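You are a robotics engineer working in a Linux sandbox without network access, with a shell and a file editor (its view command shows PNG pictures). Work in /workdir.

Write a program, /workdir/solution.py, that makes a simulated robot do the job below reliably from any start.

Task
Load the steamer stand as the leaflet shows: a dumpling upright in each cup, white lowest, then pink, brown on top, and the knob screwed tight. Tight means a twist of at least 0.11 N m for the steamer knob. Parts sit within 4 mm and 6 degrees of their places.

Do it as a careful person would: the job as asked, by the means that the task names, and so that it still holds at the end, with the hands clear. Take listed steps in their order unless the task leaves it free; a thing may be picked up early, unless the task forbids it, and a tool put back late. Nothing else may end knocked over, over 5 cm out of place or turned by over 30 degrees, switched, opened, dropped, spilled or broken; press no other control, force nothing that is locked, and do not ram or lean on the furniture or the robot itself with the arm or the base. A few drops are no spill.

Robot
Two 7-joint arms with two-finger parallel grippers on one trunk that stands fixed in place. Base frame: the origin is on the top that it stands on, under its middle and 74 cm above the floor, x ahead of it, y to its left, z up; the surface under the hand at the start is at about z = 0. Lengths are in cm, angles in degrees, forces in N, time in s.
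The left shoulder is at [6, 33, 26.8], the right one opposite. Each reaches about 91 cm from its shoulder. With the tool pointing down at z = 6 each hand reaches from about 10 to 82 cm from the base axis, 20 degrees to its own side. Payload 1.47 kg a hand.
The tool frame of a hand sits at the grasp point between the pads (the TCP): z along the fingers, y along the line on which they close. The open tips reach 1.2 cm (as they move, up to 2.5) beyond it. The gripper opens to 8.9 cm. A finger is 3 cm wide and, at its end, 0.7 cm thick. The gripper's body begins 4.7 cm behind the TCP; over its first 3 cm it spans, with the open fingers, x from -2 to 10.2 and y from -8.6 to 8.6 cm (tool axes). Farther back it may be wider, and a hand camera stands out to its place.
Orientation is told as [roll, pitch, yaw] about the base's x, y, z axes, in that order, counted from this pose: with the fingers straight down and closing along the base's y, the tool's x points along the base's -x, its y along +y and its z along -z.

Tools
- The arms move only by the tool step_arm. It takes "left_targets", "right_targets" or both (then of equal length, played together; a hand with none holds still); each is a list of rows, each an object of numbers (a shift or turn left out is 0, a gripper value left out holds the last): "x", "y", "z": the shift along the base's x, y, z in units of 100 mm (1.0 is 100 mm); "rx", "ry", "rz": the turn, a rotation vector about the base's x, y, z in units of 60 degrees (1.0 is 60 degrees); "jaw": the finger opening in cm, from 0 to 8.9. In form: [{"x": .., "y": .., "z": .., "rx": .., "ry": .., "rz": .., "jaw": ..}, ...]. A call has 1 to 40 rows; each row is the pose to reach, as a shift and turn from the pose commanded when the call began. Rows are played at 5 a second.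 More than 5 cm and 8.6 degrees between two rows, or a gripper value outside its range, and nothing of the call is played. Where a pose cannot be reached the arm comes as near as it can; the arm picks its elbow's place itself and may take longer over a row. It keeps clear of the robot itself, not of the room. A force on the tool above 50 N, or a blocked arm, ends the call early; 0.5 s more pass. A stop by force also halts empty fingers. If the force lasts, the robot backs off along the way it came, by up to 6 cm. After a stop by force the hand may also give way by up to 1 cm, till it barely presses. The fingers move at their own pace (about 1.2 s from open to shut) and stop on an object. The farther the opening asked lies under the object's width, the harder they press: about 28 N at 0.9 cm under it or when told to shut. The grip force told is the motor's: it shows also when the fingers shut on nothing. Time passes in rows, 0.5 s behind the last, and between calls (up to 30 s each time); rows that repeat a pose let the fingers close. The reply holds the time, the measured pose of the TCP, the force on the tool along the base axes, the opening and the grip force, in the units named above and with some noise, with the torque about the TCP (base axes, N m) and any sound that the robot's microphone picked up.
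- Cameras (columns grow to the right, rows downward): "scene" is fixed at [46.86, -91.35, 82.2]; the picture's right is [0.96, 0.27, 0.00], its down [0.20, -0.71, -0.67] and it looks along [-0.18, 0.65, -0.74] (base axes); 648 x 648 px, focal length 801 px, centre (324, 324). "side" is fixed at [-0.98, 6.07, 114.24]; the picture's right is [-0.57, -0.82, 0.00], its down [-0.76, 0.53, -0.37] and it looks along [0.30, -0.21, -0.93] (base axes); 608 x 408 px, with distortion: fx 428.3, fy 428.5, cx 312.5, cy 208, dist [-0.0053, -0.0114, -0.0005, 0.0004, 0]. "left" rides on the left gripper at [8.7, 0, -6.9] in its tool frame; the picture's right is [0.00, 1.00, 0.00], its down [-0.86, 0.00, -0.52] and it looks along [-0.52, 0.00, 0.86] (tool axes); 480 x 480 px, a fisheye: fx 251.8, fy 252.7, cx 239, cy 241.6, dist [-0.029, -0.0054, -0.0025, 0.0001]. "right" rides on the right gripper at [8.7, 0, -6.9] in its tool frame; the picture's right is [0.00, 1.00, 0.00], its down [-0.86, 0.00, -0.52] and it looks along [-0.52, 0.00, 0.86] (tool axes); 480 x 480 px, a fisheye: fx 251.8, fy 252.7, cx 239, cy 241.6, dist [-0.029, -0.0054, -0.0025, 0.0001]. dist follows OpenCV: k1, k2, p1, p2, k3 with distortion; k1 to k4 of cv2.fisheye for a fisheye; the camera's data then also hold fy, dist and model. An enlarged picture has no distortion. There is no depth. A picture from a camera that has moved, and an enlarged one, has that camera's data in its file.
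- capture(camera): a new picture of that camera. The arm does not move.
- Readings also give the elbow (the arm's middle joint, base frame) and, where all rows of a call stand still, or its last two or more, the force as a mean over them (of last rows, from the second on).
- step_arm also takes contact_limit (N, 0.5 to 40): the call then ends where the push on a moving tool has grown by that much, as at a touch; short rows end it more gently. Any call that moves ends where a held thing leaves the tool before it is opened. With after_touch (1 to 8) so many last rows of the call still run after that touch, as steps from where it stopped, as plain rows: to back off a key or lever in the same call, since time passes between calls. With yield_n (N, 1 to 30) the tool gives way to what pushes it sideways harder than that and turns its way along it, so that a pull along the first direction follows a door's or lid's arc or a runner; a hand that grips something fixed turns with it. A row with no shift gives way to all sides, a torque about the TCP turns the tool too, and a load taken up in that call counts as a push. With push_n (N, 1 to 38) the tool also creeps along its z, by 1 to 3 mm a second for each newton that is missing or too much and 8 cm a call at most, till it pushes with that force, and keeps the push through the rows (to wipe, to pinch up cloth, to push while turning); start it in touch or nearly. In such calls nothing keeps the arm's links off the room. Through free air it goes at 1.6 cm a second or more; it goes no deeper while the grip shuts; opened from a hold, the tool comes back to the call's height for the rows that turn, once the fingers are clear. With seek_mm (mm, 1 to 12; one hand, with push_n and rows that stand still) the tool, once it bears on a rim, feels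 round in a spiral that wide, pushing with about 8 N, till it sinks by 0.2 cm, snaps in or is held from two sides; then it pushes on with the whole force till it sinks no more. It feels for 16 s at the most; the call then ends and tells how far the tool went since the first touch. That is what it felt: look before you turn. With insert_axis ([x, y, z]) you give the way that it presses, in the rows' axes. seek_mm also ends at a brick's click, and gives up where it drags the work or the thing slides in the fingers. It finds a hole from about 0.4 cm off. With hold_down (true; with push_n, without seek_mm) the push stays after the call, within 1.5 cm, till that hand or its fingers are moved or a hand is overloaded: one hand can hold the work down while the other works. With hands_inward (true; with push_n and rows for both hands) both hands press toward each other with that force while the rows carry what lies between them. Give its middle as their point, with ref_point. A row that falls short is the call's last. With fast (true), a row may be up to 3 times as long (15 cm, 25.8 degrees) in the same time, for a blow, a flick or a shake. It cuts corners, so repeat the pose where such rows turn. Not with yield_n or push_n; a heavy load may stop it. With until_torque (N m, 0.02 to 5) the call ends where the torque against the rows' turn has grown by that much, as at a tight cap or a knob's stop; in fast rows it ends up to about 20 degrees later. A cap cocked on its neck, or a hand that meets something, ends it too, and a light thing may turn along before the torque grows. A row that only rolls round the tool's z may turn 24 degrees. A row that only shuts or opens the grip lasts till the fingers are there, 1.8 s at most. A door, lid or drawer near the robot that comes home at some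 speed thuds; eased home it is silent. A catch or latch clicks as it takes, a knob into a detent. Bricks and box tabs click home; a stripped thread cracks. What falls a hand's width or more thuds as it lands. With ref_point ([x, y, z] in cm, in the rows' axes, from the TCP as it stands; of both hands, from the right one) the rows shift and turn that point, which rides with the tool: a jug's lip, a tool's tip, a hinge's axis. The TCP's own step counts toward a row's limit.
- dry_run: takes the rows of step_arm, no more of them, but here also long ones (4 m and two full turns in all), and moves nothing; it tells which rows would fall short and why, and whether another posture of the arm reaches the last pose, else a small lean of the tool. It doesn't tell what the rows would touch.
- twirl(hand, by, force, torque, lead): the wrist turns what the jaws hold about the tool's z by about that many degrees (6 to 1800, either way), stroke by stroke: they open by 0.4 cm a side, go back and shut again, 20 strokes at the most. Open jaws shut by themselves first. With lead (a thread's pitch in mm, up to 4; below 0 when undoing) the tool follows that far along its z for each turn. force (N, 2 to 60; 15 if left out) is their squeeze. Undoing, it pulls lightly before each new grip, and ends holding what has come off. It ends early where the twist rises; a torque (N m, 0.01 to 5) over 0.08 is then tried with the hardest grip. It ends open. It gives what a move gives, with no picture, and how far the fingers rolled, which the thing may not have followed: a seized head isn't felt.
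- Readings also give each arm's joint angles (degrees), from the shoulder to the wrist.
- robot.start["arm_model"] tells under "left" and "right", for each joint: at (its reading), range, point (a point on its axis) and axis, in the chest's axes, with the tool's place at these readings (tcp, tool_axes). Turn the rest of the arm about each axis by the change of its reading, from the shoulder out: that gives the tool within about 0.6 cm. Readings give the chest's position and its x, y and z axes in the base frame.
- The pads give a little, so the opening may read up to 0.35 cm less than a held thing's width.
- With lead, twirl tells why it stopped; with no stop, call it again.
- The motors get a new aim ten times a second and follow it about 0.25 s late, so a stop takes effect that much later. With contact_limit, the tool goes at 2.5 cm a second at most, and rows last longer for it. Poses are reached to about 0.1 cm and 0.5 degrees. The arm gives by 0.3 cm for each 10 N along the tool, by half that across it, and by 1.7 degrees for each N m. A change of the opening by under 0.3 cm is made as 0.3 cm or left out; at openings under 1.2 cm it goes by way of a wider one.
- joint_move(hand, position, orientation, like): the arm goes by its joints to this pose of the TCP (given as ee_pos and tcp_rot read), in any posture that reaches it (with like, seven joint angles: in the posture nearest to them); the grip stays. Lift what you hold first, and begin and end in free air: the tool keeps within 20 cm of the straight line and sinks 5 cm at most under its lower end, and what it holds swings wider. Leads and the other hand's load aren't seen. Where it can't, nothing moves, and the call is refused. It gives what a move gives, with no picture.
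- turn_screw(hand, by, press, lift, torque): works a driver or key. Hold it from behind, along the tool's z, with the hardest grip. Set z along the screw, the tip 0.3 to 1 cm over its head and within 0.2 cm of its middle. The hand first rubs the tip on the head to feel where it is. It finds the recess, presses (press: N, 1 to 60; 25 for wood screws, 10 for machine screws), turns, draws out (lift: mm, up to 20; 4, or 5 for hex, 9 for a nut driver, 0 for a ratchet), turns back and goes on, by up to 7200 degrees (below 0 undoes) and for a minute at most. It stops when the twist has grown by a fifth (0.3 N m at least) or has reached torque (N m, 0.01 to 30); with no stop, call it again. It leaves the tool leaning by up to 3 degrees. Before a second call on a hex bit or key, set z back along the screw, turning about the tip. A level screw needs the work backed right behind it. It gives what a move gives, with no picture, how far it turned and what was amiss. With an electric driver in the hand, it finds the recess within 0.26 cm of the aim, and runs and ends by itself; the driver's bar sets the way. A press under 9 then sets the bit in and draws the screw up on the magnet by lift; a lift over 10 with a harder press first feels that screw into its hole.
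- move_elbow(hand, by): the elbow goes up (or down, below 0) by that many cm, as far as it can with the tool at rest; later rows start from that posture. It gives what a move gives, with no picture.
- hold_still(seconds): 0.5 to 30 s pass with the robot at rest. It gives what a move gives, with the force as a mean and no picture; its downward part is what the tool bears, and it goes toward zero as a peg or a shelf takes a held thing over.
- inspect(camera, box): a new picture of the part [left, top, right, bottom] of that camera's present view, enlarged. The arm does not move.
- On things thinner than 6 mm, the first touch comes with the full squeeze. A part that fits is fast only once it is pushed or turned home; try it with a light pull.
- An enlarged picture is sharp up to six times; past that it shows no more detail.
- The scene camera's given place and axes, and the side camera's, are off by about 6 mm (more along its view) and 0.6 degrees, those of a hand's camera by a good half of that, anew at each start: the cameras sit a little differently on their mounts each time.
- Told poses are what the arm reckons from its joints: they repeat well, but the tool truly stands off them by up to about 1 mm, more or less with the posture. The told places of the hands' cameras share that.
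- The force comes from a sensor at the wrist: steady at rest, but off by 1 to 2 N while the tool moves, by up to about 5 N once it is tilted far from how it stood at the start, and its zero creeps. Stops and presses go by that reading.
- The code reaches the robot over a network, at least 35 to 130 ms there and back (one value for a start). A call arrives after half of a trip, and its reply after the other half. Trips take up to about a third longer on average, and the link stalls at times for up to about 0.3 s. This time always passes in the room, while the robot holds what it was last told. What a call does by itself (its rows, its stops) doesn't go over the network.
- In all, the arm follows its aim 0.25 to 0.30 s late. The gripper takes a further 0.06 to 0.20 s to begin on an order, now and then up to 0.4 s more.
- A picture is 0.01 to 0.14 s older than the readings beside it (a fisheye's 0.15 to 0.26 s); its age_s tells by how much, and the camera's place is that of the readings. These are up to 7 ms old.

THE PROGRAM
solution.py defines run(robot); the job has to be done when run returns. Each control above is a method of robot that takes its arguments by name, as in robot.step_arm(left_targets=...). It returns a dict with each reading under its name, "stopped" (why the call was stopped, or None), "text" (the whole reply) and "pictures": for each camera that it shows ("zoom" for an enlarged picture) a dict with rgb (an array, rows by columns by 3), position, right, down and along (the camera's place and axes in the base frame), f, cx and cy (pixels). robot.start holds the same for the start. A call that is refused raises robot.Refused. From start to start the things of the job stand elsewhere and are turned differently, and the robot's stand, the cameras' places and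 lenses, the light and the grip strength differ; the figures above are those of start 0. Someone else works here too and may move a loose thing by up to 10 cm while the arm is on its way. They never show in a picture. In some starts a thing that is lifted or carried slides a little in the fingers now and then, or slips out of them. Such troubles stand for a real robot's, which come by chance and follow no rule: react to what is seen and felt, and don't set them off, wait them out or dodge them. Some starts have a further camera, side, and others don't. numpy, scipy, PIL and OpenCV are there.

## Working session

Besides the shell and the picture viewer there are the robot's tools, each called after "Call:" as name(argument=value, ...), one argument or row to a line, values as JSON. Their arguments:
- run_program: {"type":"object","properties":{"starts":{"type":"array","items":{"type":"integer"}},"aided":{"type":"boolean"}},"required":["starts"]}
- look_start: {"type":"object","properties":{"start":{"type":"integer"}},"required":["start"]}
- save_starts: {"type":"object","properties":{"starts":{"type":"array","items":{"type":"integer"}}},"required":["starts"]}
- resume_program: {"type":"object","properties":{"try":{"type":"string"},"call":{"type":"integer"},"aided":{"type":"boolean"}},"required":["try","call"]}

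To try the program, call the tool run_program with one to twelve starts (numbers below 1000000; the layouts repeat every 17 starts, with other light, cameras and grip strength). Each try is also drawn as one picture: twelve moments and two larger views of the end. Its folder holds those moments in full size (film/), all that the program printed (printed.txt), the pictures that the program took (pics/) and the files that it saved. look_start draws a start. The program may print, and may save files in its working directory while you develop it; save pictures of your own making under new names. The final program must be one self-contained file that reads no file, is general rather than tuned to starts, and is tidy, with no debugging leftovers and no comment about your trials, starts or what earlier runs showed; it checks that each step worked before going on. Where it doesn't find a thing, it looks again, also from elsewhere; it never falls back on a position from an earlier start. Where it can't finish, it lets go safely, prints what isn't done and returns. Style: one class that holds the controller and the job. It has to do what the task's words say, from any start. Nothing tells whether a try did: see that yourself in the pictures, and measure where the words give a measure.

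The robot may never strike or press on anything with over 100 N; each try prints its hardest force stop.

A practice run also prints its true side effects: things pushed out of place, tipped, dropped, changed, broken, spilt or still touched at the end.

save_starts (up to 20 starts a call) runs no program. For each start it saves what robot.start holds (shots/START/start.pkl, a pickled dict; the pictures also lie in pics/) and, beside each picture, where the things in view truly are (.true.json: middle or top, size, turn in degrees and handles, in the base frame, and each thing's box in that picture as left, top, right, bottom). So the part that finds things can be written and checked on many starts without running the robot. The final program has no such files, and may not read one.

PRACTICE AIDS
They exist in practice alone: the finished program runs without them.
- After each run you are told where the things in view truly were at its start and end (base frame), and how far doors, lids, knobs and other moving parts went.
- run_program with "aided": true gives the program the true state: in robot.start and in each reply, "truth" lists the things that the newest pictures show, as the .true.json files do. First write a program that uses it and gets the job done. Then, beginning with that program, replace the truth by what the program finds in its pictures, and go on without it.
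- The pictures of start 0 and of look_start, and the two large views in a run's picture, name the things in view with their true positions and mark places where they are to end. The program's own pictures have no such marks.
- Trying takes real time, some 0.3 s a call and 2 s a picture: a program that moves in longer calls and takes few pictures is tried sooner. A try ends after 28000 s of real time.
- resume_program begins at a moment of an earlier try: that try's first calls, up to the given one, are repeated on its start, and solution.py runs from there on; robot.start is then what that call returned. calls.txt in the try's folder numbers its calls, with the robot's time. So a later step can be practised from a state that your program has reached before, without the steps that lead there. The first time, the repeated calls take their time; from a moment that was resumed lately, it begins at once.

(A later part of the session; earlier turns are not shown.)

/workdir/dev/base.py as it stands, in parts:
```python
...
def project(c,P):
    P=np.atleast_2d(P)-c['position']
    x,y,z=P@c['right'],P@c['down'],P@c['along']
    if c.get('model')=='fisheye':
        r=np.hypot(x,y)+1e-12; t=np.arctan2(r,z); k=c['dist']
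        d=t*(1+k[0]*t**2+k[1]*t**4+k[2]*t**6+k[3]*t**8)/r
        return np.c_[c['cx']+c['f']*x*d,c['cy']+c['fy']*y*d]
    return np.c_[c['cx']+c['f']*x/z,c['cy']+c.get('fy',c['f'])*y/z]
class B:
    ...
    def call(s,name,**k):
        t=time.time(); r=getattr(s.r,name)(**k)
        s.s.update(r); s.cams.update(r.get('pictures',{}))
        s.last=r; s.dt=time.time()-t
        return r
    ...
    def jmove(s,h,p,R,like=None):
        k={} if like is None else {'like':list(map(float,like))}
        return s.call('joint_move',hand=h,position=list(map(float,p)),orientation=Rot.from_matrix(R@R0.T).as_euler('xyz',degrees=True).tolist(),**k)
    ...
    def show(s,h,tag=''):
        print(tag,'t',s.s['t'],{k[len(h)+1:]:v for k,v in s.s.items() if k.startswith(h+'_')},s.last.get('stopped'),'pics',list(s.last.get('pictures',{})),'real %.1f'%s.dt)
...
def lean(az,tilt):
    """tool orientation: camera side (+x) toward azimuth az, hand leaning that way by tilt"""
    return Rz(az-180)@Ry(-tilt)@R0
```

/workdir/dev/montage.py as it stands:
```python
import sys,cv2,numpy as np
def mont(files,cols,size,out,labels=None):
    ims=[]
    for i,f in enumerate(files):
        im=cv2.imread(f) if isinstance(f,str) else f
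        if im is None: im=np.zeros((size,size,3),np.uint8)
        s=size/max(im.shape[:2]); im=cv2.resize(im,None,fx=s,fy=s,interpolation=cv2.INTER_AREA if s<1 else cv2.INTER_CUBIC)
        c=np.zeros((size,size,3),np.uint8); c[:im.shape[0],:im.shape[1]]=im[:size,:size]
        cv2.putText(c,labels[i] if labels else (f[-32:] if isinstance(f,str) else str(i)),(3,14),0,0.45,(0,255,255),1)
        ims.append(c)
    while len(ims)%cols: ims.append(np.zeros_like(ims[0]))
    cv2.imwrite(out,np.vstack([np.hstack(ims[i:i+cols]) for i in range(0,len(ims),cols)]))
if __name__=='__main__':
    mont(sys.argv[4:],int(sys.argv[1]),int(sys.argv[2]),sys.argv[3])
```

Call:
run_program(
  starts=[11],
)

```text
start 11: the program ran to its end; ended at 16 s after 18 calls; force stops 0; side effects: sb cover was pushed out of place; sb cover is still touched; picture: runs/004_start11/film.png
truly, at the start (base frame, cm): steamer stand middle [23.5, -29.2, 8.1], turned -177.0 degrees; steamer plate middle [19.5, -1.2, 2.3], turned 95.0 degrees; white dumpling middle [29.6, -49.0, 2.0], turned -71.0 degrees; white dumpling middle [21.4, -17.7, 1.6], turned -131.0 degrees; white dumpling middle [43.4, -50.8, 2.0], turned -95.0 degrees; white dumpling middle [41.3, -41.8, 1.6], turned -34.0 degrees; steamer plate middle [50.0, 0.9, 2.3], turned -79.0 degrees; pink dumpling middle [29.6, -55.0, 2.0], turned 32.0 degrees; pink dumpling middle [35.4, -32.9, 1.6], turned 96.0 degrees; pink dumpling middle [49.2, -41.9, 1.6], turned 12.0 degrees; pink dumpling middle [10.9, -41.5, 1.6], turned -134.0 degrees; steamer plate middle [42.8, -18.4, 2.3], turned -45.0 degrees; brown dumpling middle [55.1, -57.4, 1.6], turned 76.0 degrees; brown dumpling middle [54.0, -68.7, 1.6], turned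 -115.0 degrees; brown dumpling middle [7.5, -52.0, 1.6], turned 157.0 degrees; brown dumpling middle [16.9, -59.2, 1.6], turned -141.0 degrees
truly, at the end (base frame, cm): steamer stand middle [23.5, -29.2, 8.1], turned -177.0 degrees; steamer plate middle [19.5, -1.2, 2.3], turned 95.0 degrees; white dumpling middle [29.6, -49.0, 2.0], turned -71.0 degrees; white dumpling middle [21.4, -17.7, 1.6], turned -131.0 degrees; white dumpling middle [43.4, -50.8, 2.0], turned -95.0 degrees; white dumpling middle [41.3, -41.8, 1.6], turned -34.0 degrees; steamer plate middle [50.0, 0.9, 2.3], turned -79.0 degrees; pink dumpling middle [29.6, -55.0, 2.0], turned 32.0 degrees; pink dumpling middle [35.4, -32.9, 1.6], turned 96.0 degrees; pink dumpling middle [49.2, -41.9, 1.6], turned 12.0 degrees; pink dumpling middle [10.9, -41.5, 1.6], turned -134.0 degrees; steamer plate middle [42.8, -18.4, 2.3], turned -45.0 degrees; brown dumpling middle [55.1, -57.4, 1.6], turned 76.0 degrees; brown dumpling middle [54.0, -68.7, 1.6], turned -115.0 degrees; brown dumpling middle [7.5, -52.0, 1.6], turned 157.0 degrees; brown dumpling middle [16.9, -59.2, 1.6], turned -141.0 degrees
angles': [49.7, 38.9, 13.6, 61.0, -26.9, 72.4, -114.0], 'elbow': [19.51, 15.1, 46.39]} None pics [] real 1.4
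 t 4.2 {'ee_pos': [24.61, -4.32, 18.16], 'tcp_rot': [-0.3, -0.5, -30.2], 'contact_force': [0.0, -0.1, -0.1], 'ft_torque': [0.02, -0.01, 0.0], 'opening': 8.88, 'grasp_force': 0.0, 'joint angles': [37.9, -7.9, 25.0, 133.0, 4.1, 53.7, -150.0], 'elbow': [5.2, 30.82, 56.49]} None pics [] real 1.8
 t 7.2 {'ee_pos': [22.18, 1.65, 19.61], 'tcp_rot': [-5.4, -31.4, -101.0], 'contact_force': [0.8, 0.3, 1.4], 'ft_torque': [0.07, 0.05, -0.04], 'opening': 8.88, 'grasp_force': 0.1, 'joint angles': [136.3, -115.9, -64.4, 152.7, -77.2, 92.7, -175.5], 'elbow': [28.99, 48.49, 16.11]} None pics [] real 2.6
 t 8.0 {'ee_pos': [22.14, 1.62, 19.57], 'tcp_rot': [-5.4, -31.4, -100.9], 'contact_force': [0.6, 0.3, 1.6], 'ft_torque': [0.08, 0.03, -0.03], 'opening': 8.88, 'grasp_force': 0.0, 'joint angles': [136.2, -115.8, -64.6, 152.8, -77.2, 92.5, -175.3], 'elbow': [28.99, 48.49, 16.11]} None pics [] real 1.0
 t 9.0 {'ee_pos': [22.12, 1.63, 19.66], 'tcp_rot': [-5.4, -31.4, -100.9], 'contact_force': [0.4, 0.2, 1.5], 'ft_torque': [0.09, 0.0, -0.02], 'opening': 8.88, 'grasp_force': 0.0, 'joint angles': [136.3, -115.6, -64.3, 152.7, -77.0, 92.5, -175.2], 'elbow': [29.13, 48.5, 16.19]} None pics [] real 0.6
 t 10.2 {'ee_pos': [22.79, -6.18, 23.63], 'tcp_rot': [-2.7, -38.8, -105.3], 'contact_force': [0.4, 0.2, 1.7], 'ft_torque': [0.13, -0.01, -0.03], 'opening': 8.88, 'grasp_force': 0.0, 'joint angles': [152.7, -115.4, -60.8, 143.0, -84.3, 88.6, -175.4], 'elbow': [32.6, 41.61, 16.49]} None pics [] real 1.6
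 t 12.4 {'ee_pos': [40.91, -44.97, 40.25], 'tcp_rot': [-0.2, -50.1, 0.4], 'contact_force': [-0.7, -0.4, -0.1], 'ft_torque': [0.0, -0.08, 0.06], 'opening': 8.88, 'grasp_force': 0.0, 'joint angles': [-38.1, -54.5, 6.3, 149.8, 42.4, 46.6, 128.1], 'elbow': [-10.0, -19.7, 48.11]} None pics [] real 3.7
 t 14.2 {'ee_pos': [37.67, -52.73, 40.19], 'tcp_rot': [0.1, -50.1, -45.3], 'contact_force': [-0.3, -0.3, 0.0], 'ft_torque': [0.0, -0.04, 0.06], 'opening': 8.88, 'grasp_force': 0.2, 'joint angles': [-68.7, -65.4, 30.7, 151.2, 38.5, 41.6, 165.9], 'elbow': [-0.49, -8.89, 43.1]} None pics [] real 2.8
 t 15.7 {'ee_pos': [33.98, -54.24, 40.25], 'tcp_rot': [0.1, -49.6, -66.8], 'contact_force': [-0.2, -0.4, 0.0], 'ft_torque': [0.03, -0.04, 0.02], 'opening': 8.88, 'grasp_force': 0.0, 'joint angles': [-91.8, -82.4, 39.4, 147.6, 45.0, 57.8, 175.3], 'elbow': [10.21, -4.6, 34.7]} None pics [] real 2.1
```

```bash
cd /workdir; python3 dev/montage.py 3 560 dev/m1.png runs/004_start11/pics/00[1-9]*.png
```

```text
(no output)
```

View /workdir/dev/m1.png

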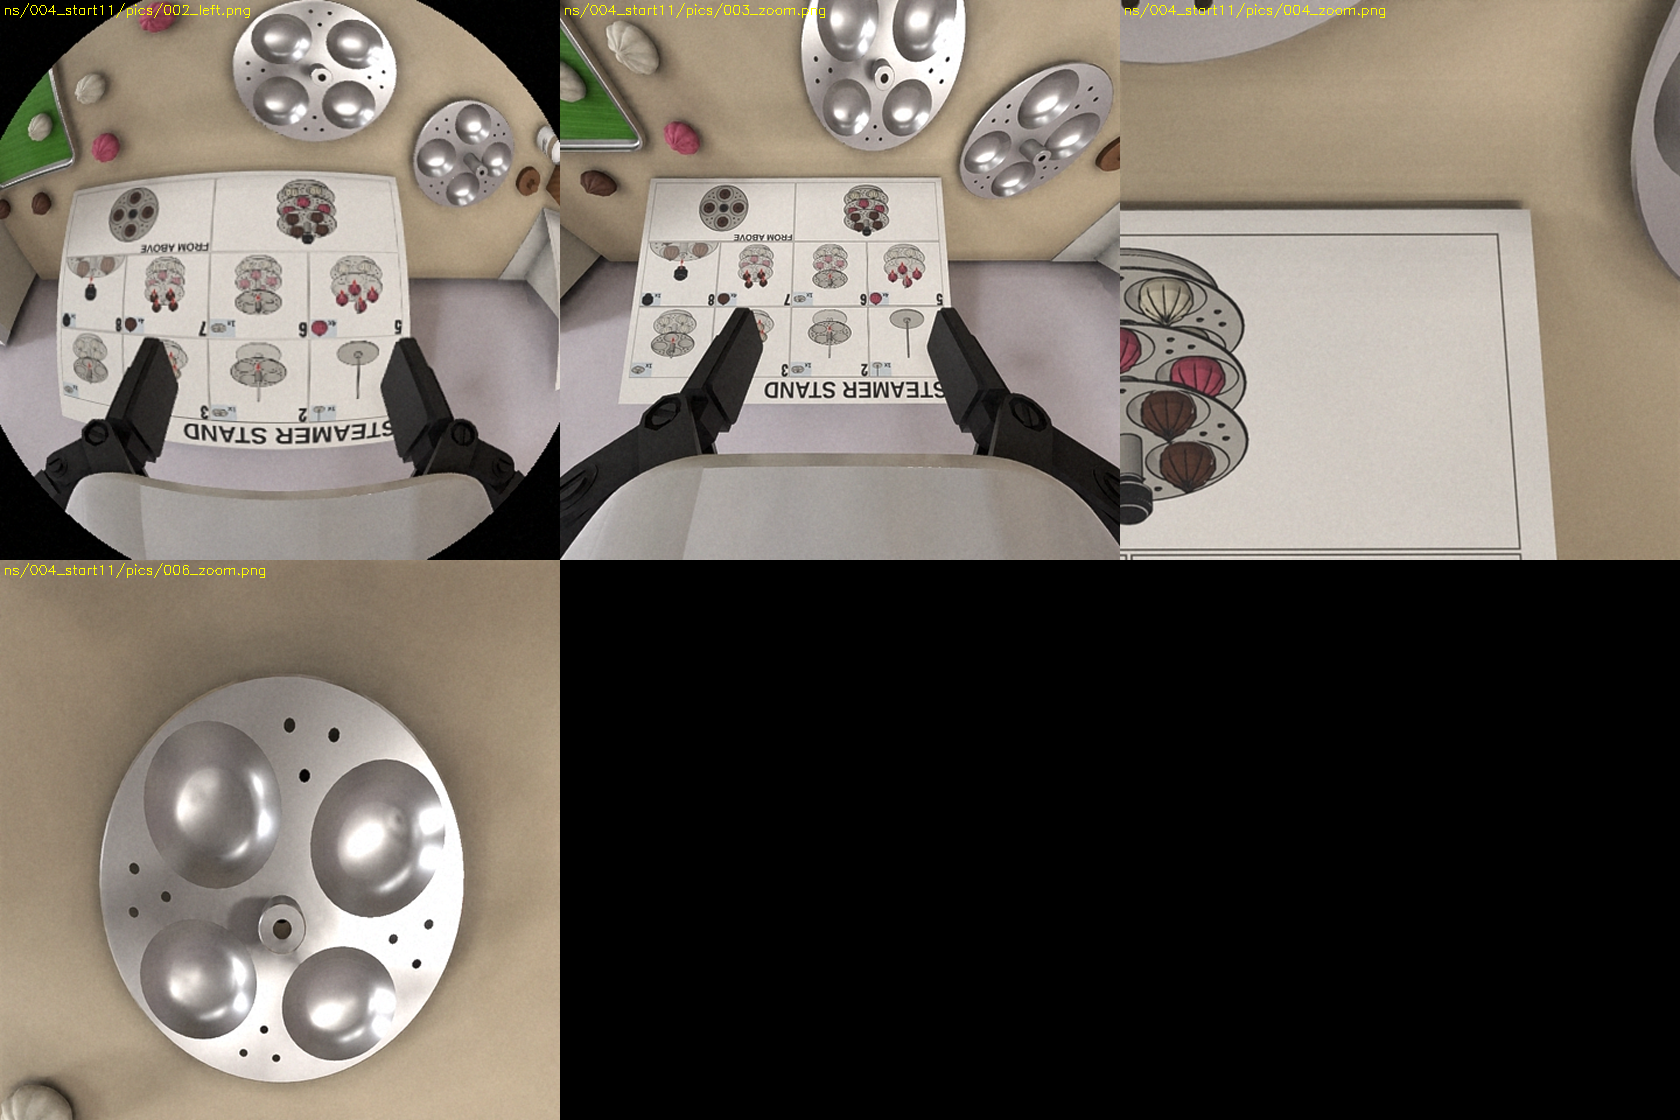

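```bash
cd /workdir; python3 dev/montage.py 3 560 dev/m1.png runs/004_start11/pics/01[4-9]*.png shots/{3,8,12}/pics/000_side.png
```

```text
(no output)
```

View /workdir/dev/m1.png

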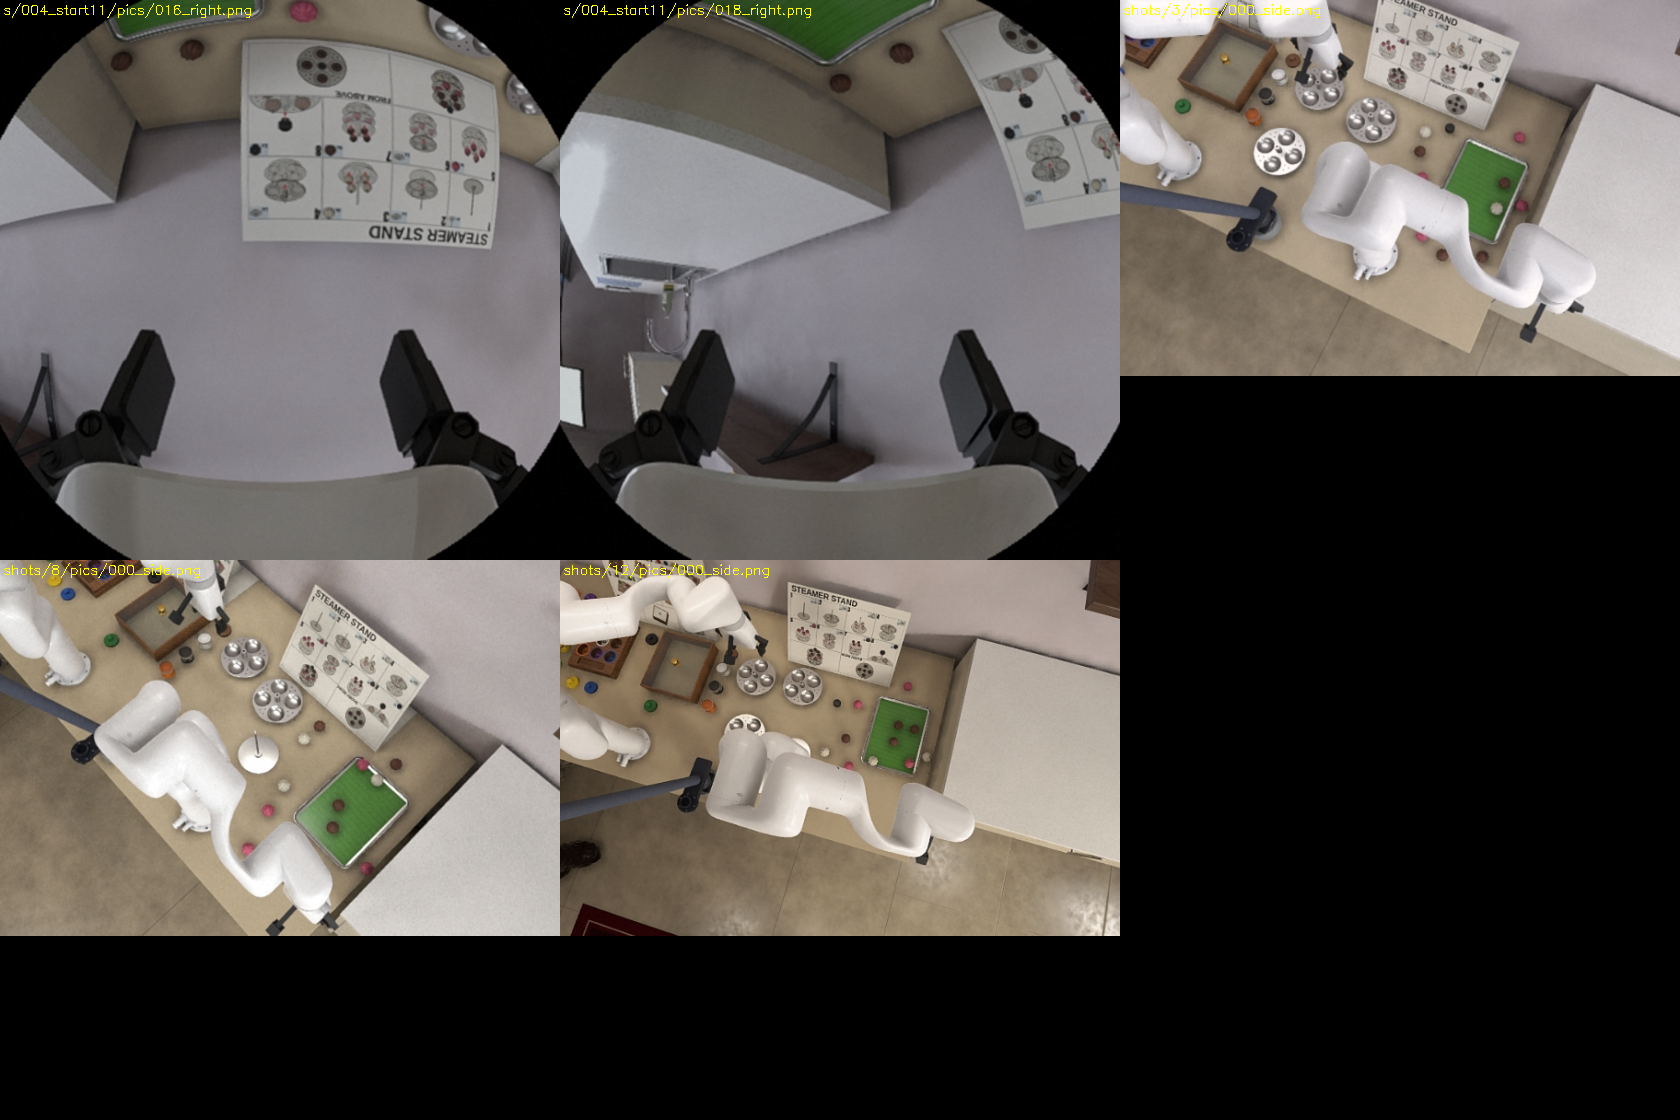

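```bash
cd /workdir; cat >> dev/base.py <<'E'
def rays(c,uv):
    uv=np.atleast_2d(np.array(uv,float))
    x=(uv[:,0]-c['cx'])/c['f']; y=(uv[:,1]-c['cy'])/c.get('fy',c['f'])
    if c.get('model')=='fisheye':
        d=np.hypot(x,y)+1e-12; t=d.copy(); k=c['dist']
        for _ in range(8): t=d/(1+k[0]*t**2+k[1]*t**4+k[2]*t**6+k[3]*t**8)
        v=np.c_[x/d*np.sin(t),y/d*np.sin(t),np.cos(t)]
    else: v=np.c_[x,y,np.ones(len(x))]
    v=v@np.array([c['right'],c['down'],c['along']])
    return v/np.linalg.norm(v,axis=1,keepdims=True)
def onz(c,uv,z):
    v=rays(c,uv); return c['position']+v*((z-c['position'][2])/v[:,2])[:,None]
def tri(obs):
    A=np.zeros((3,3)); bb=np.zeros(3)
    for c,uv in obs:
        v=rays(c,uv)[0]; M=np.eye(3)-np.outer(v,v); A+=M; bb+=M@c['position']
    return np.linalg.solve(A,bb)
def load(png):
    import json
    c={k:(np.array(v) if isinstance(v,list) else v) for k,v in json.load(open(png[:-4]+'.json')).items()}
    c['rgb']=cv2.imread(png)[:,:,::-1].copy(); return c
E
cat > dev/v2.py <<'E'
import sys; sys.path.insert(0,'dev')
from base import *
from montage import mont
np.set_printoptions(precision=2,suppress=True)
D='runs/004_start11/pics/'
a=load(D+'016_right.png'); b=load(D+'018_right.png'); s=load(D+'000_scene.png'); l=load(D+'003_zoom.png')
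k=480/560
print('table corner',onz(a,np.array([142,129])*k,0),onz(b,np.array([337,137])*k,0))
print('leaflet foot',onz(l,np.array([[651-560,178],[940-560,179]])*k,0))
z1=load('runs/002_start11/pics/001_zoom.png'); kk=648/640
print('leaflet top R',tri([(a,np.array([243,240])*k),(z1,np.array([594,257])*kk)]),'L',tri([(a,np.array([490,248])*k),(z1,np.array([198,3])*kk)]))
print('foot',onz(z1,np.array([[44,337],[352,636]])*kk,0))
for c,u in ((a,[115,203]),(b,[330,211]),(b,[273,363]),(b,[273,442]),(b,[314,458])):
    v=rays(c,np.array(u)*k)[0]; print('at wall',c['position']+v*(75.5-c['position'][0])/v[0])
# plate seen from above
c=load(D+'006_zoom.png')
def rect(c,ctr,z,r,S):
    U,V=np.meshgrid(np.arange(-r*S,r*S)/S,np.arange(-r*S,r*S)/S)
    P=np.c_[ctr[0]+U.ravel(),ctr[1]-V.ravel(),np.full(U.size,z)]
    uv=project(c,P).astype(np.float32).reshape(*U.shape,2)
    return cv2.remap(c['rgb'][:,:,::-1].copy(),uv[...,0],uv[...,1],cv2.INTER_CUBIC)
def grid(o,S):
    g=o.copy()
    for k in range(0,max(o.shape),S):
        col=(0,0,255) if k==o.shape[1]//2 else (255,100,0)
        cv2.line(g,(k,0),(k,o.shape[0]),col,1); cv2.line(g,(0,k),(o.shape[1],k),col,1)
    return cv2.addWeighted(o,.7,g,.3,0)
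z7=load('runs/002_start11/pics/007_zoom.png')
mont([grid(rect(c,(19.5,-1.2),1.2,9,50),50),grid(rect(z7,(42.8,-18.4),1.2,9,50),50)],2,900,'dev/m1.png')
E
python3 dev/v2.py
```

```text
table corner [[ 73.75 -72.98   0.  ]] [[ 73.65 -71.7    0.  ]]
leaflet foot [[ 55.03 -50.79   0.  ]
 [ 55.24  -7.7    0.  ]]
leaflet top R [ 70.48 -50.17  25.74] L [69.99 -7.5  25.8 ]
foot [[ 54.57  -8.55   0.  ]
 [ 54.96 -50.46   0.  ]]
at wall [ 75.5  -76.36  16.  ]
at wall [ 75.5  -76.28  15.42]
at wall [ 75.5  -92.81  46.2 ]
at wall [ 75.5  -92.96  65.6 ]
at wall [ 75.5  -80.67  66.06]
```

View /workdir/dev/m1.png

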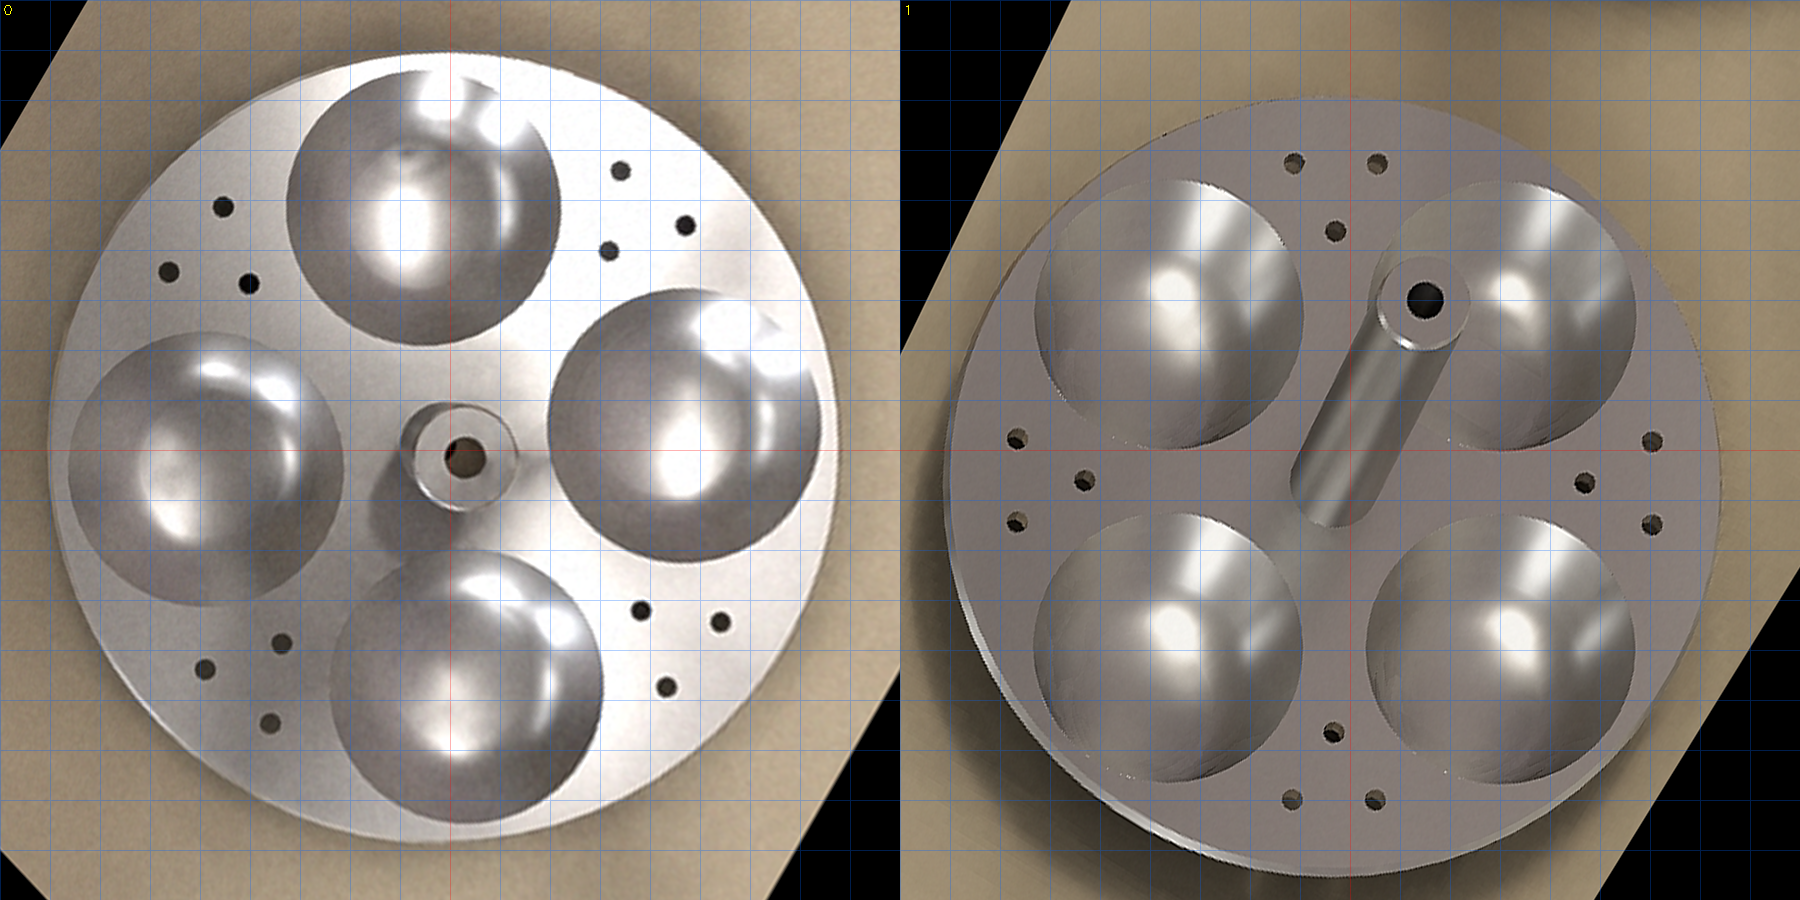

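```bash
cd /workdir; cat > dev/kin.py <<'E'
def unit(v):
    v=np.asarray(v,float); return v/np.linalg.norm(v,axis=-1,keepdims=True)
def chain(a,b,ra,rb,n):
    t=np.linspace(0,1,n)[:,None]
    return np.c_[np.asarray(a)*(1-t)+np.asarray(b)*t, ra*(1-t)+rb*t]
class Arm:
    def __init__(s,m,chest):
        s.at=np.array(m['at']); s.lim=np.array(m['range'])
        s.pt=np.array(m['point'])+chest; s.ax=unit(m['axis']); s.tcp=np.array(m['tcp'])+chest
        s.R=Rot.from_matrix(np.array(m['tool_axes']).T).as_matrix()
        s.K=np.array([np.cross(np.eye(3),a) for a in s.ax]); s.KK=s.K@s.K
    def frames(s,q):
        q=np.radians(np.atleast_2d(q)-s.at); n=len(q)
        R=np.empty((n,8,3,3)); T=np.empty((n,8,3)); R[:,0]=np.eye(3); T[:,0]=0
        for j in range(7):
            r=np.eye(3)+np.sin(q[:,j,None,None])*s.K[j]+(1-np.cos(q[:,j,None,None]))*s.KK[j]
            R[:,j+1]=R[:,j]@r; T[:,j+1]=T[:,j]+R[:,j]@s.pt[j]-R[:,j+1]@s.pt[j]
        return R,T
    def fk(s,q):
        R,T=s.frames(q); return T[:,7]+R[:,7]@s.tcp,R[:,7]@s.R
E
cat > dev/v3.py <<'E'
import sys; sys.path.insert(0,'dev')
from base import *
from montage import mont
exec(open('dev/kin.py').read())
np.set_printoptions(precision=2,suppress=True,linewidth=150)
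d=pickle.load(open('shots/0/start.pkl','rb'))
for h in('left','right'):
    A=Arm(d['arm_model'][h],np.array(d['chest position']))
    R,T=A.frames(np.zeros(7))
    print(h)
    for j in range(7): print(T[0,j]+R[0,j]@A.pt[j],R[0,j]@A.ax[j])
    print(A.fk(np.zeros(7)))
    for s in (1,5,9,13):
        e=pickle.load(open(f'shots/{s}/start.pkl','rb'))
        print(A.fk(e[h+'_joint angles'])[0],e[h+'_ee_pos'],e[h+'_joint angles'],e['arm_model'][h]['point'][0],e['arm_model'][h]['range']==d['arm_model'][h]['range'])
E
python3 dev/v3.py
```

```text
left
[ 6.   33.02 26.78] [ 0.  0. -1.]
[ 6.   33.02 26.78] [0. 1. 0.]
[ 6.   33.02 56.08] [ 0. -0. -1.]
[11.25 33.02 56.09] [ 0.  1. -0.]
[ 3.5  33.02 90.34] [ 0.  0. -1.]
[ 3.5  33.02 90.34] [-0.  1.  0.]
[ -4.1   33.02 100.04] [-0.  0. -1.]
(array([[ -4.11,  33.01, 115.02]]), array([[[-1., -0.,  0.],
        [ 0., -1., -0.],
        [ 0., -0.,  1.]]]))
[[46.27 -0.82 28.44]] [46.2, -0.89, 28.46] [27.5, 9.6, 13.7, 96.2, -2.2, 74.5, -138.5] [6.0, 33.0, 0.0] True
[[38.81 -5.07 28.56]] [38.84, -5.09, 28.63] [46.0, 4.8, 3.4, 101.7, -0.3, 73.6, -130.5] [6.0, 33.0, 0.0] True
[[46.16 -2.65 27.8 ]] [46.2, -2.61, 27.85] [31.3, 11.9, 11.6, 94.2, -2.5, 74.2, -136.7] [6.0, 33.0, 0.0] True
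[[38.91  4.21 33.4 ]] [38.93, 4.21, 33.38] [34.9, -8.2, 5.8, 108.4, 0.8, 79.7, -139.6] [6.0, 33.0, 0.0] True
right
[  6.   -32.98  26.78] [0. 0. 1.]
[  6.   -32.98  26.78] [0. 1. 0.]
[  6.   -32.98  56.09] [ 0. -0.  1.]
[ 11.25 -32.98  56.08] [0. 1. 0.]
[  3.5  -32.99  90.33] [ 0. -0.  1.]
[  3.5  -32.99  90.33] [ 0.  1. -0.]
[ -4.1  -32.98 100.03] [0. 0. 1.]
(array([[ -4.1 , -32.99, 115.01]]), array([[[-1., -0.,  0.],
        [ 0., -1.,  0.],
        [ 0.,  0.,  1.]]]))
[[  6.87 -73.01  33.8 ]] [6.83, -73.02, 33.86] [-87.0, -15.2, -1.5, 114.6, -0.4, 80.6, 91.5] [6.0, -33.0, 0.0] True
[[ 40.21 -48.8   30.2 ]] [40.21, -48.83, 30.21] [-67.3, -25.0, 35.0, 124.1, 14.4, 77.3, 141.9] [6.0, -33.0, 0.0] True
[[  6.86 -73.02  24.23]] [6.84, -73.03, 24.22] [-86.9, -13.7, -1.7, 128.9, -0.5, 64.8, 91.6] [6.0, -33.0, 0.0] True
[[ 23.35 -69.11  27.01]] [23.33, -69.11, 27.02] [-70.0, -14.7, 5.1, 125.2, 1.4, 69.4, 114.4] [6.0, -33.0, 0.0] True
```

```bash
cd /workdir; cat > dev/v4.py <<'E'
import sys; sys.path.insert(0,'dev')
from base import *
from montage import mont
exec(open('dev/kin.py').read())
LINKS=[(0,(0,0,-24),(0,0,-13),5.0,5.0,4),(0,(0,0,-29),(0,0,-29),7,7,1),(0,(-7,0,-22),(-7,0,-22),3.5,3.5,1),
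(1,(0,0,-11),(0,8,-7),5.2,4.8,3),(1,(0,8,-3),(0,9,0),5,5.2,2),
(2,(0,-1,0),(0,4,0),5.6,5.6,2),(2,(0,0,4),(0,0,17),5.2,5.0,4),
(3,(0,0,19),(4,7,25),5,4.8,3),(3,(5.25,7,29.3),(5.25,7,29.3),5.2,5.2,1),
(4,(5.25,-1,29.3),(5.25,3,29.3),5.3,5.3,2),(4,(3,0,32),(-2.5,0,36),5,5,2),(4,(-2.5,0,39),(-2.5,0,46),4.8,4.6,3),
(5,(-2.5,0,49),(-2.5,-6,56),4.5,3.6,3),(5,(-2.5,-6,59),(-2.5,-5,63.55),3.6,4.5,2),
(6,(-2.5,0,63.55),(-10.1,0,62),4.8,4.8,3),(6,(-10.1,0,65),(-10.1,0,71),4.4,4.2,3)]
ims=[]
for s,cam,box in ((2,'scene',None),(6,'scene',None),(12,'side',(150,130,450,340)),(13,'scene',None),(8,'scene',None),(7,'scene',None)):
    d=pickle.load(open(f'shots/{s}/start.pkl','rb')); c=d['pictures'][cam]; im=cv2.resize(c['rgb'][:,:,::-1],None,fx=2,fy=2)
    for h in('left','right'):
        A=Arm(d['arm_model'][h],np.array(d['chest position']))
        R0_,T0=A.frames(np.zeros(7)); R,T=A.frames(A.at)
        for j,a,b,ra,rb,n in LINKS:
            for sp in chain(a,b,ra,rb,n):
                p=R0_[0,j].T@(sp[:3]+A.pt[0]-T0[0,j])
                u=project(c,p)[0]*2; r=2*c['f']*sp[3]/((p-c['position'])@c['along'])
                if 0<r<500: cv2.circle(im,tuple(int(x) for x in u),int(r),[(0,0,255),(0,160,0),(255,0,0)][j%3],2)
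    if box: im=im[box[1]*2:box[3]*2,box[0]*2:box[2]*2]
    ims.append(im)
mont(ims,3,620,'dev/m1.png')
E
python3 dev/v4.py
```

```text
(no output)
```

View /workdir/dev/m1.png

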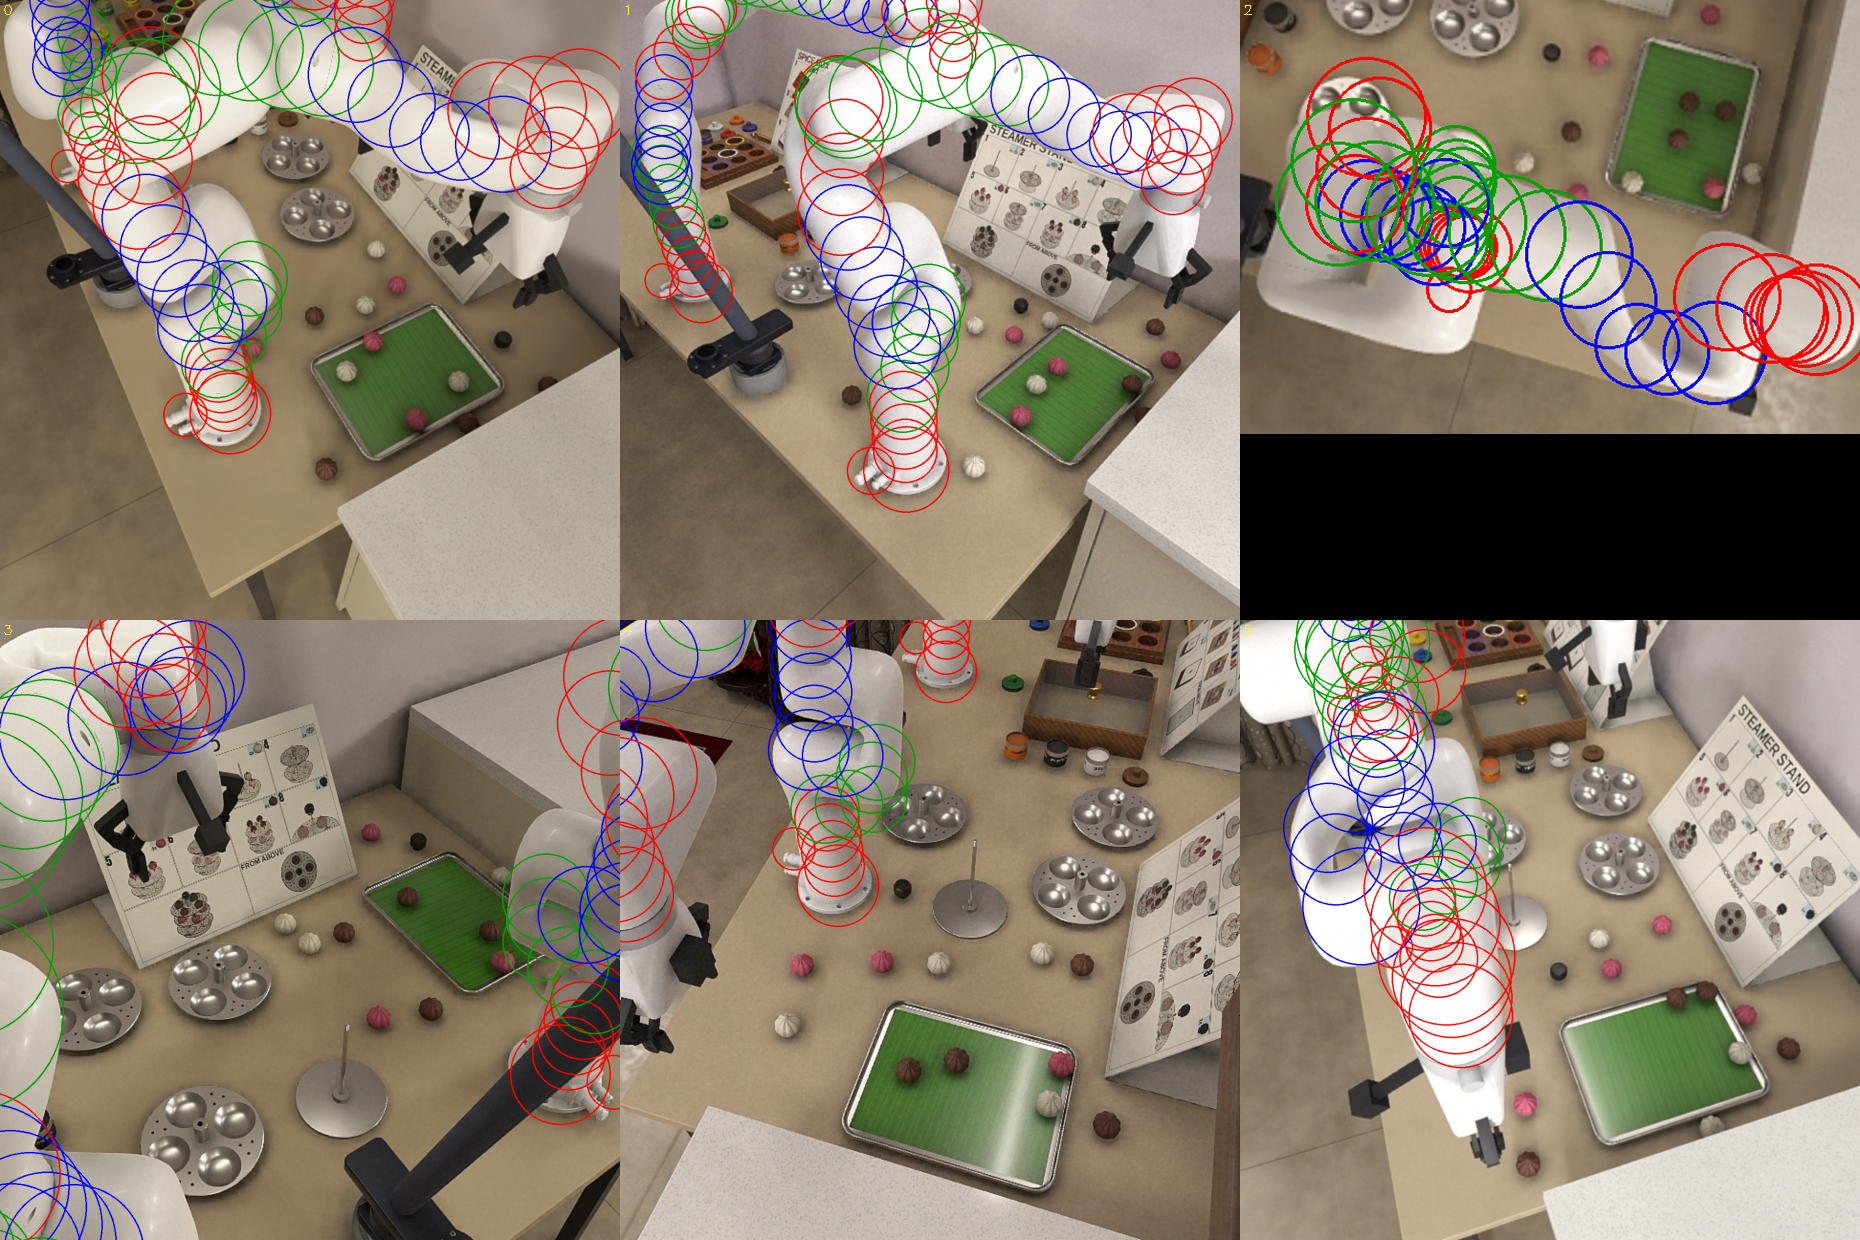

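```bash
cd /workdir; cat >> dev/kin.py <<'E'
    def ik(s,p,Rt,q,iters=40,margin=6):
        q=np.array(np.atleast_2d(q),float)
        for _ in range(iters):
            R,T=s.frames(q); P=T[:,7]+R[:,7]@s.tcp
            ax=np.einsum('njab,jb->nja',R[:,:7],s.ax); pt=T[:,:7]+np.einsum('njab,jb->nja',R[:,:7],s.pt)
            J=np.concatenate([np.cross(ax,P[:,None]-pt)/30,ax],2).transpose(0,2,1)
            e=np.c_[(p-P)/30,Rot.from_matrix(Rt@(R[:,7]@s.R).transpose(0,2,1)).as_rotvec()]
            err=np.linalg.norm(e,axis=1)
            d=(J.transpose(0,2,1)@np.linalg.solve(J@J.transpose(0,2,1)+(1e-4+.05*err**2)[:,None,None]*np.eye(6),e[...,None]))[...,0]
            q=np.clip(q+np.degrees(d),s.lim[:,0]+margin,s.lim[:,1]-margin)
        return q,err
E
cat > dev/e3.py <<'E'
def run(robot):
    b=B(robot); out={}
    A={h:Arm(robot.start['arm_model'][h],np.array(robot.start['chest position'])) for h in('left','right')}
    def goq(h,q):
        p,R=A[h].fk(q); r=b.jmove(h,p[0],R[0],q); b.show(h,str(np.round(q))); return r
    q,e=A['left'].ik(np.array([30,12,38.]),lean(90,60),[10,-30,0,140,60,60,-90]); print(q,e)
    r=goq('left',q[0]); print(r['text'])
    for i,q in enumerate(([0,-10,0,90,0,90,0],[-90,-10,0,90,0,90,0])):
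        goq('right',q)
        out[i]=(b.s['right_joint angles'],b.call('inspect',camera='left',box=[60,30,420,390])['pictures']['zoom'],b.call('capture',camera='side')['pictures']['side'],b.call('capture',camera='scene')['pictures']['scene'])
    pickle.dump(out,open('arm.pkl','wb'))
E
cat dev/base.py dev/kin.py dev/e3.py > solution.py
```

```text
(no output)
```

Call:
run_program(
  starts=[13],
)

```text
start 13: the program ran to its end; ended at 11 s after 9 calls; force stops 0; side effects: none; picture: runs/005_start13/film.png
truly, at the start (base frame, cm): steamer stand middle [19.0, -6.0, 8.1], turned -18.0 degrees; steamer plate middle [23.3, 12.6, 2.3], turned -91.0 degrees; white dumpling middle [44.5, -17.9, 1.6], turned -96.0 degrees; white dumpling middle [50.4, -17.0, 1.6], turned 149.0 degrees; white dumpling middle [17.3, -45.6, 1.6], turned -175.0 degrees; white dumpling middle [39.7, -55.2, 1.6], turned 126.0 degrees; steamer plate middle [51.3, 16.6, 2.3], turned -86.0 degrees; pink dumpling middle [33.4, -55.8, 1.6], turned -4.0 degrees; pink dumpling middle [26.5, -18.0, 1.6], turned 40.0 degrees; pink dumpling middle [62.2, -43.5, 1.6], turned 80.0 degrees; pink dumpling middle [24.5, -40.8, 2.0], turned 168.0 degrees; steamer plate middle [45.5, -2.2, 2.3], turned -50.0 degrees; brown dumpling middle [43.5, -24.0, 1.6], turned -19.0 degrees; brown dumpling middle [44.3, -37.7, 2.0], turned -67.0 degrees; brown dumpling middle [30.6, -43.9, 2.0], turned 88.0 degrees; brown dumpling middle [23.6, -25.5, 1.6], turned -111.0 degrees
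truly, at the end (base frame, cm): steamer stand middle [19.0, -6.0, 8.1], turned -18.0 degrees; steamer plate middle [23.3, 12.6, 2.3], turned -91.0 degrees; white dumpling middle [44.5, -17.9, 1.6], turned -96.0 degrees; white dumpling middle [50.4, -17.0, 1.6], turned 149.0 degrees; white dumpling middle [17.3, -45.6, 1.6], turned -175.0 degrees; white dumpling middle [39.7, -55.2, 1.6], turned 126.0 degrees; steamer plate middle [51.3, 16.6, 2.3], turned -86.0 degrees; pink dumpling middle [33.4, -55.8, 1.6], turned -4.0 degrees; pink dumpling middle [26.5, -18.0, 1.6], turned 40.0 degrees; pink dumpling middle [62.2, -43.5, 1.6], turned 80.0 degrees; pink dumpling middle [24.5, -40.8, 2.0], turned 168.0 degrees; steamer plate middle [45.5, -2.2, 2.3], turned -50.0 degrees; brown dumpling middle [43.5, -24.0, 1.6], turned -19.0 degrees; brown dumpling middle [44.3, -37.7, 2.0], turned -67.0 degrees; brown dumpling middle [30.6, -43.9, 2.0], turned 88.0 degrees; brown dumpling middle [23.6, -25.5, 1.6], turned -111.0 degrees
[[ -0.30246656 -48.84100181   0.64377601 149.39808029  60.9175923
   84.71535871  80.83962852]] [9.10036301e-16]
[ -0. -49.   1. 149.  61.  85.  81.] t 5.1 {'ee_pos': [30.05, 11.98, 37.98], 'tcp_rot': [0.2, -59.8, -90.3], 'contact_force': [-1.1, 0.8, -0.2], 'ft_torque': [-0.11, -0.05, 0.17], 'opening': 8.87, 'grasp_force': 0.0, 'joint angles': [-0.6, -48.6, 0.9, 149.1, 60.9, 85.0, 80.6], 'elbow': [-12.5, 32.7, 50.1]} None pics [] real 3.9
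t: 5.1
left_ee_pos: [30.05, 11.98, 37.98]
left_tcp_rot: [0.2, -59.8, -90.3]
left_contact_force: [-1.1, 0.8, -0.2]
left_ft_torque: [-0.11, -0.05, 0.17]
left_opening: 8.87
left_grasp_force: 0.0
left_joint angles: [-0.6, -48.6, 0.9, 149.1, 60.9, 85.0, 80.6]
left_elbow: [-12.5, 32.7, 50.1]
right_ee_pos: [23.33, -69.1, 27.02]
right_tcp_rot: [0.0, 0.0, 0.0]
right_contact_force: [0.1, 0.1, 0.0]
right_ft_torque: [-0.01, 0.01, 0.0]
right_opening: 8.87
right_grasp_force: 0.0
right_joint angles: [-70.0, -14.7, 5.1, 125.2, 1.4, 69.4, 114.4]
right_elbow: [5.61, -30.62, 56.5]
chest position: [0.02, 0.01, 26.8]
chest axes: [[1.0, 0.0, 0.0], [0.0, 1.0, 0.0], [0.0, 0.0, 1.0]]
[  0 -10   0  90   0  90   0] t 8.2 {'ee_pos': [50.25, -32.96, 47.15], 'tcp_rot': [0.1, 9.9, -179.9], 'contact_force': [-0.3, 0.0, 0.3], 'ft_torque': [0.01, -0.04, 0.0], 'opening': 8.87, 'grasp_force': 0.0, 'joint angles': [-2.7, -9.9, 2.4, 89.9, 0.4, 90.1, -0.3], 'elbow': [6.11, -32.81, 56.6]} None pics [] real 2.7
[-90 -10   0  90   0  90   0] t 11.1 {'ee_pos': [5.97, -77.23, 47.14], 'tcp_rot': [0.2, 9.9, 90.0], 'contact_force': [0.2, 0.1, 0.6], 'ft_torque': [-0.01, 0.02, 0.0], 'opening': 8.87, 'grasp_force': 0.0, 'joint angles': [-91.6, -10.0, 1.4, 89.9, 0.1, 90.1, -0.2], 'elbow': [6.08, -33.11, 56.6]} None pics [] real 2.1
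```

```bash
cd /workdir; cat > dev/v5.py <<'E'
import sys; sys.path.insert(0,'dev')
from base import *
from montage import mont
exec(open('dev/kin.py').read())
LINKS=[(0,(0,0,-24),(0,0,-13),4.9,4.9,4),(0,(0,0,-29),(0,0,-29),7,7,1),(0,(-7,0,-22),(-7,0,-22),3.5,3.5,1),
(1,(0,0,-9),(0,7,-9),4.9,4.6,3),(1,(0,8,-4.5),(0,8,1),4.8,5.2,2),
(2,(0,-1,0),(0,3,0),5.2,5.2,2),(2,(0,0,4),(0,0,17),4.9,4.9,4),
(3,(0,0,20),(4,0,27),4.9,4.8,3),(3,(5.25,1,29.3),(5.25,-2,29.3),5.2,5.2,2),
(4,(5.25,-7,29.3),(-2.5,-6,39),4.6,4.6,4),(4,(-2.5,-1,41),(-2.5,0,46),4.8,4.6,2),
(5,(-2.5,0,49),(-2.5,-6,56),4.5,3.6,3),(5,(-2.5,-6.5,59.5),(-2.5,-5.5,63.55),3.4,4.2,2),
(6,(-2.5,0,63.55),(-10.1,0,62),4.6,4.8,3),(6,(-10.1,0,65),(-10.1,0,71),4.2,4.0,3)]
d=pickle.load(open('shots/13/start.pkl','rb')); out=pickle.load(open('runs/005_start13/arm.pkl','rb'))
A=Arm(d['arm_model']['right'],np.array(d['chest position']))
ims=[]
def draw(A,q,c,k=2):
    im=cv2.resize(c['rgb'][:,:,::-1],None,fx=k,fy=k); 
    R0_,T0=A.frames(np.zeros(7)); R,T=A.frames(q)
    m=np.zeros(im.shape[:2],np.uint8)
    dirs=unit(np.random.default_rng(0).normal(size=(300,3)))
    for j,a,b,ra,rb,n in LINKS:
        for sp in chain(a,b,ra,rb,n):
            p=R[0,j]@(R0_[0,j].T@(sp[:3]+A.pt[0]-T0[0,j]))+T[0,j]
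            if (p-c['position'])@c['along']<12: continue
            cv2.fillConvexPoly(m,cv2.convexHull((project(c,p+dirs*sp[3])*k).astype(np.int32)),1)
    cv2.drawContours(im,cv2.findContours(m,cv2.RETR_LIST,cv2.CHAIN_APPROX_NONE)[0],-1,(0,0,255),2)
    return im
for i in out:
    ims.append(draw(A,out[i][0],out[i][1]))
ims.append(draw(A,out[0][0],out[0][2]))
for s,cam in((2,'scene'),(12,'side'),(8,'scene')):
    e=pickle.load(open(f'shots/{s}/start.pkl','rb')); ims.append(draw(A,e['right_joint angles'],e['pictures'][cam]))
mont(ims,3,560,'dev/m1.png')
E
python3 dev/v5.py
```

```text
(no output)
```

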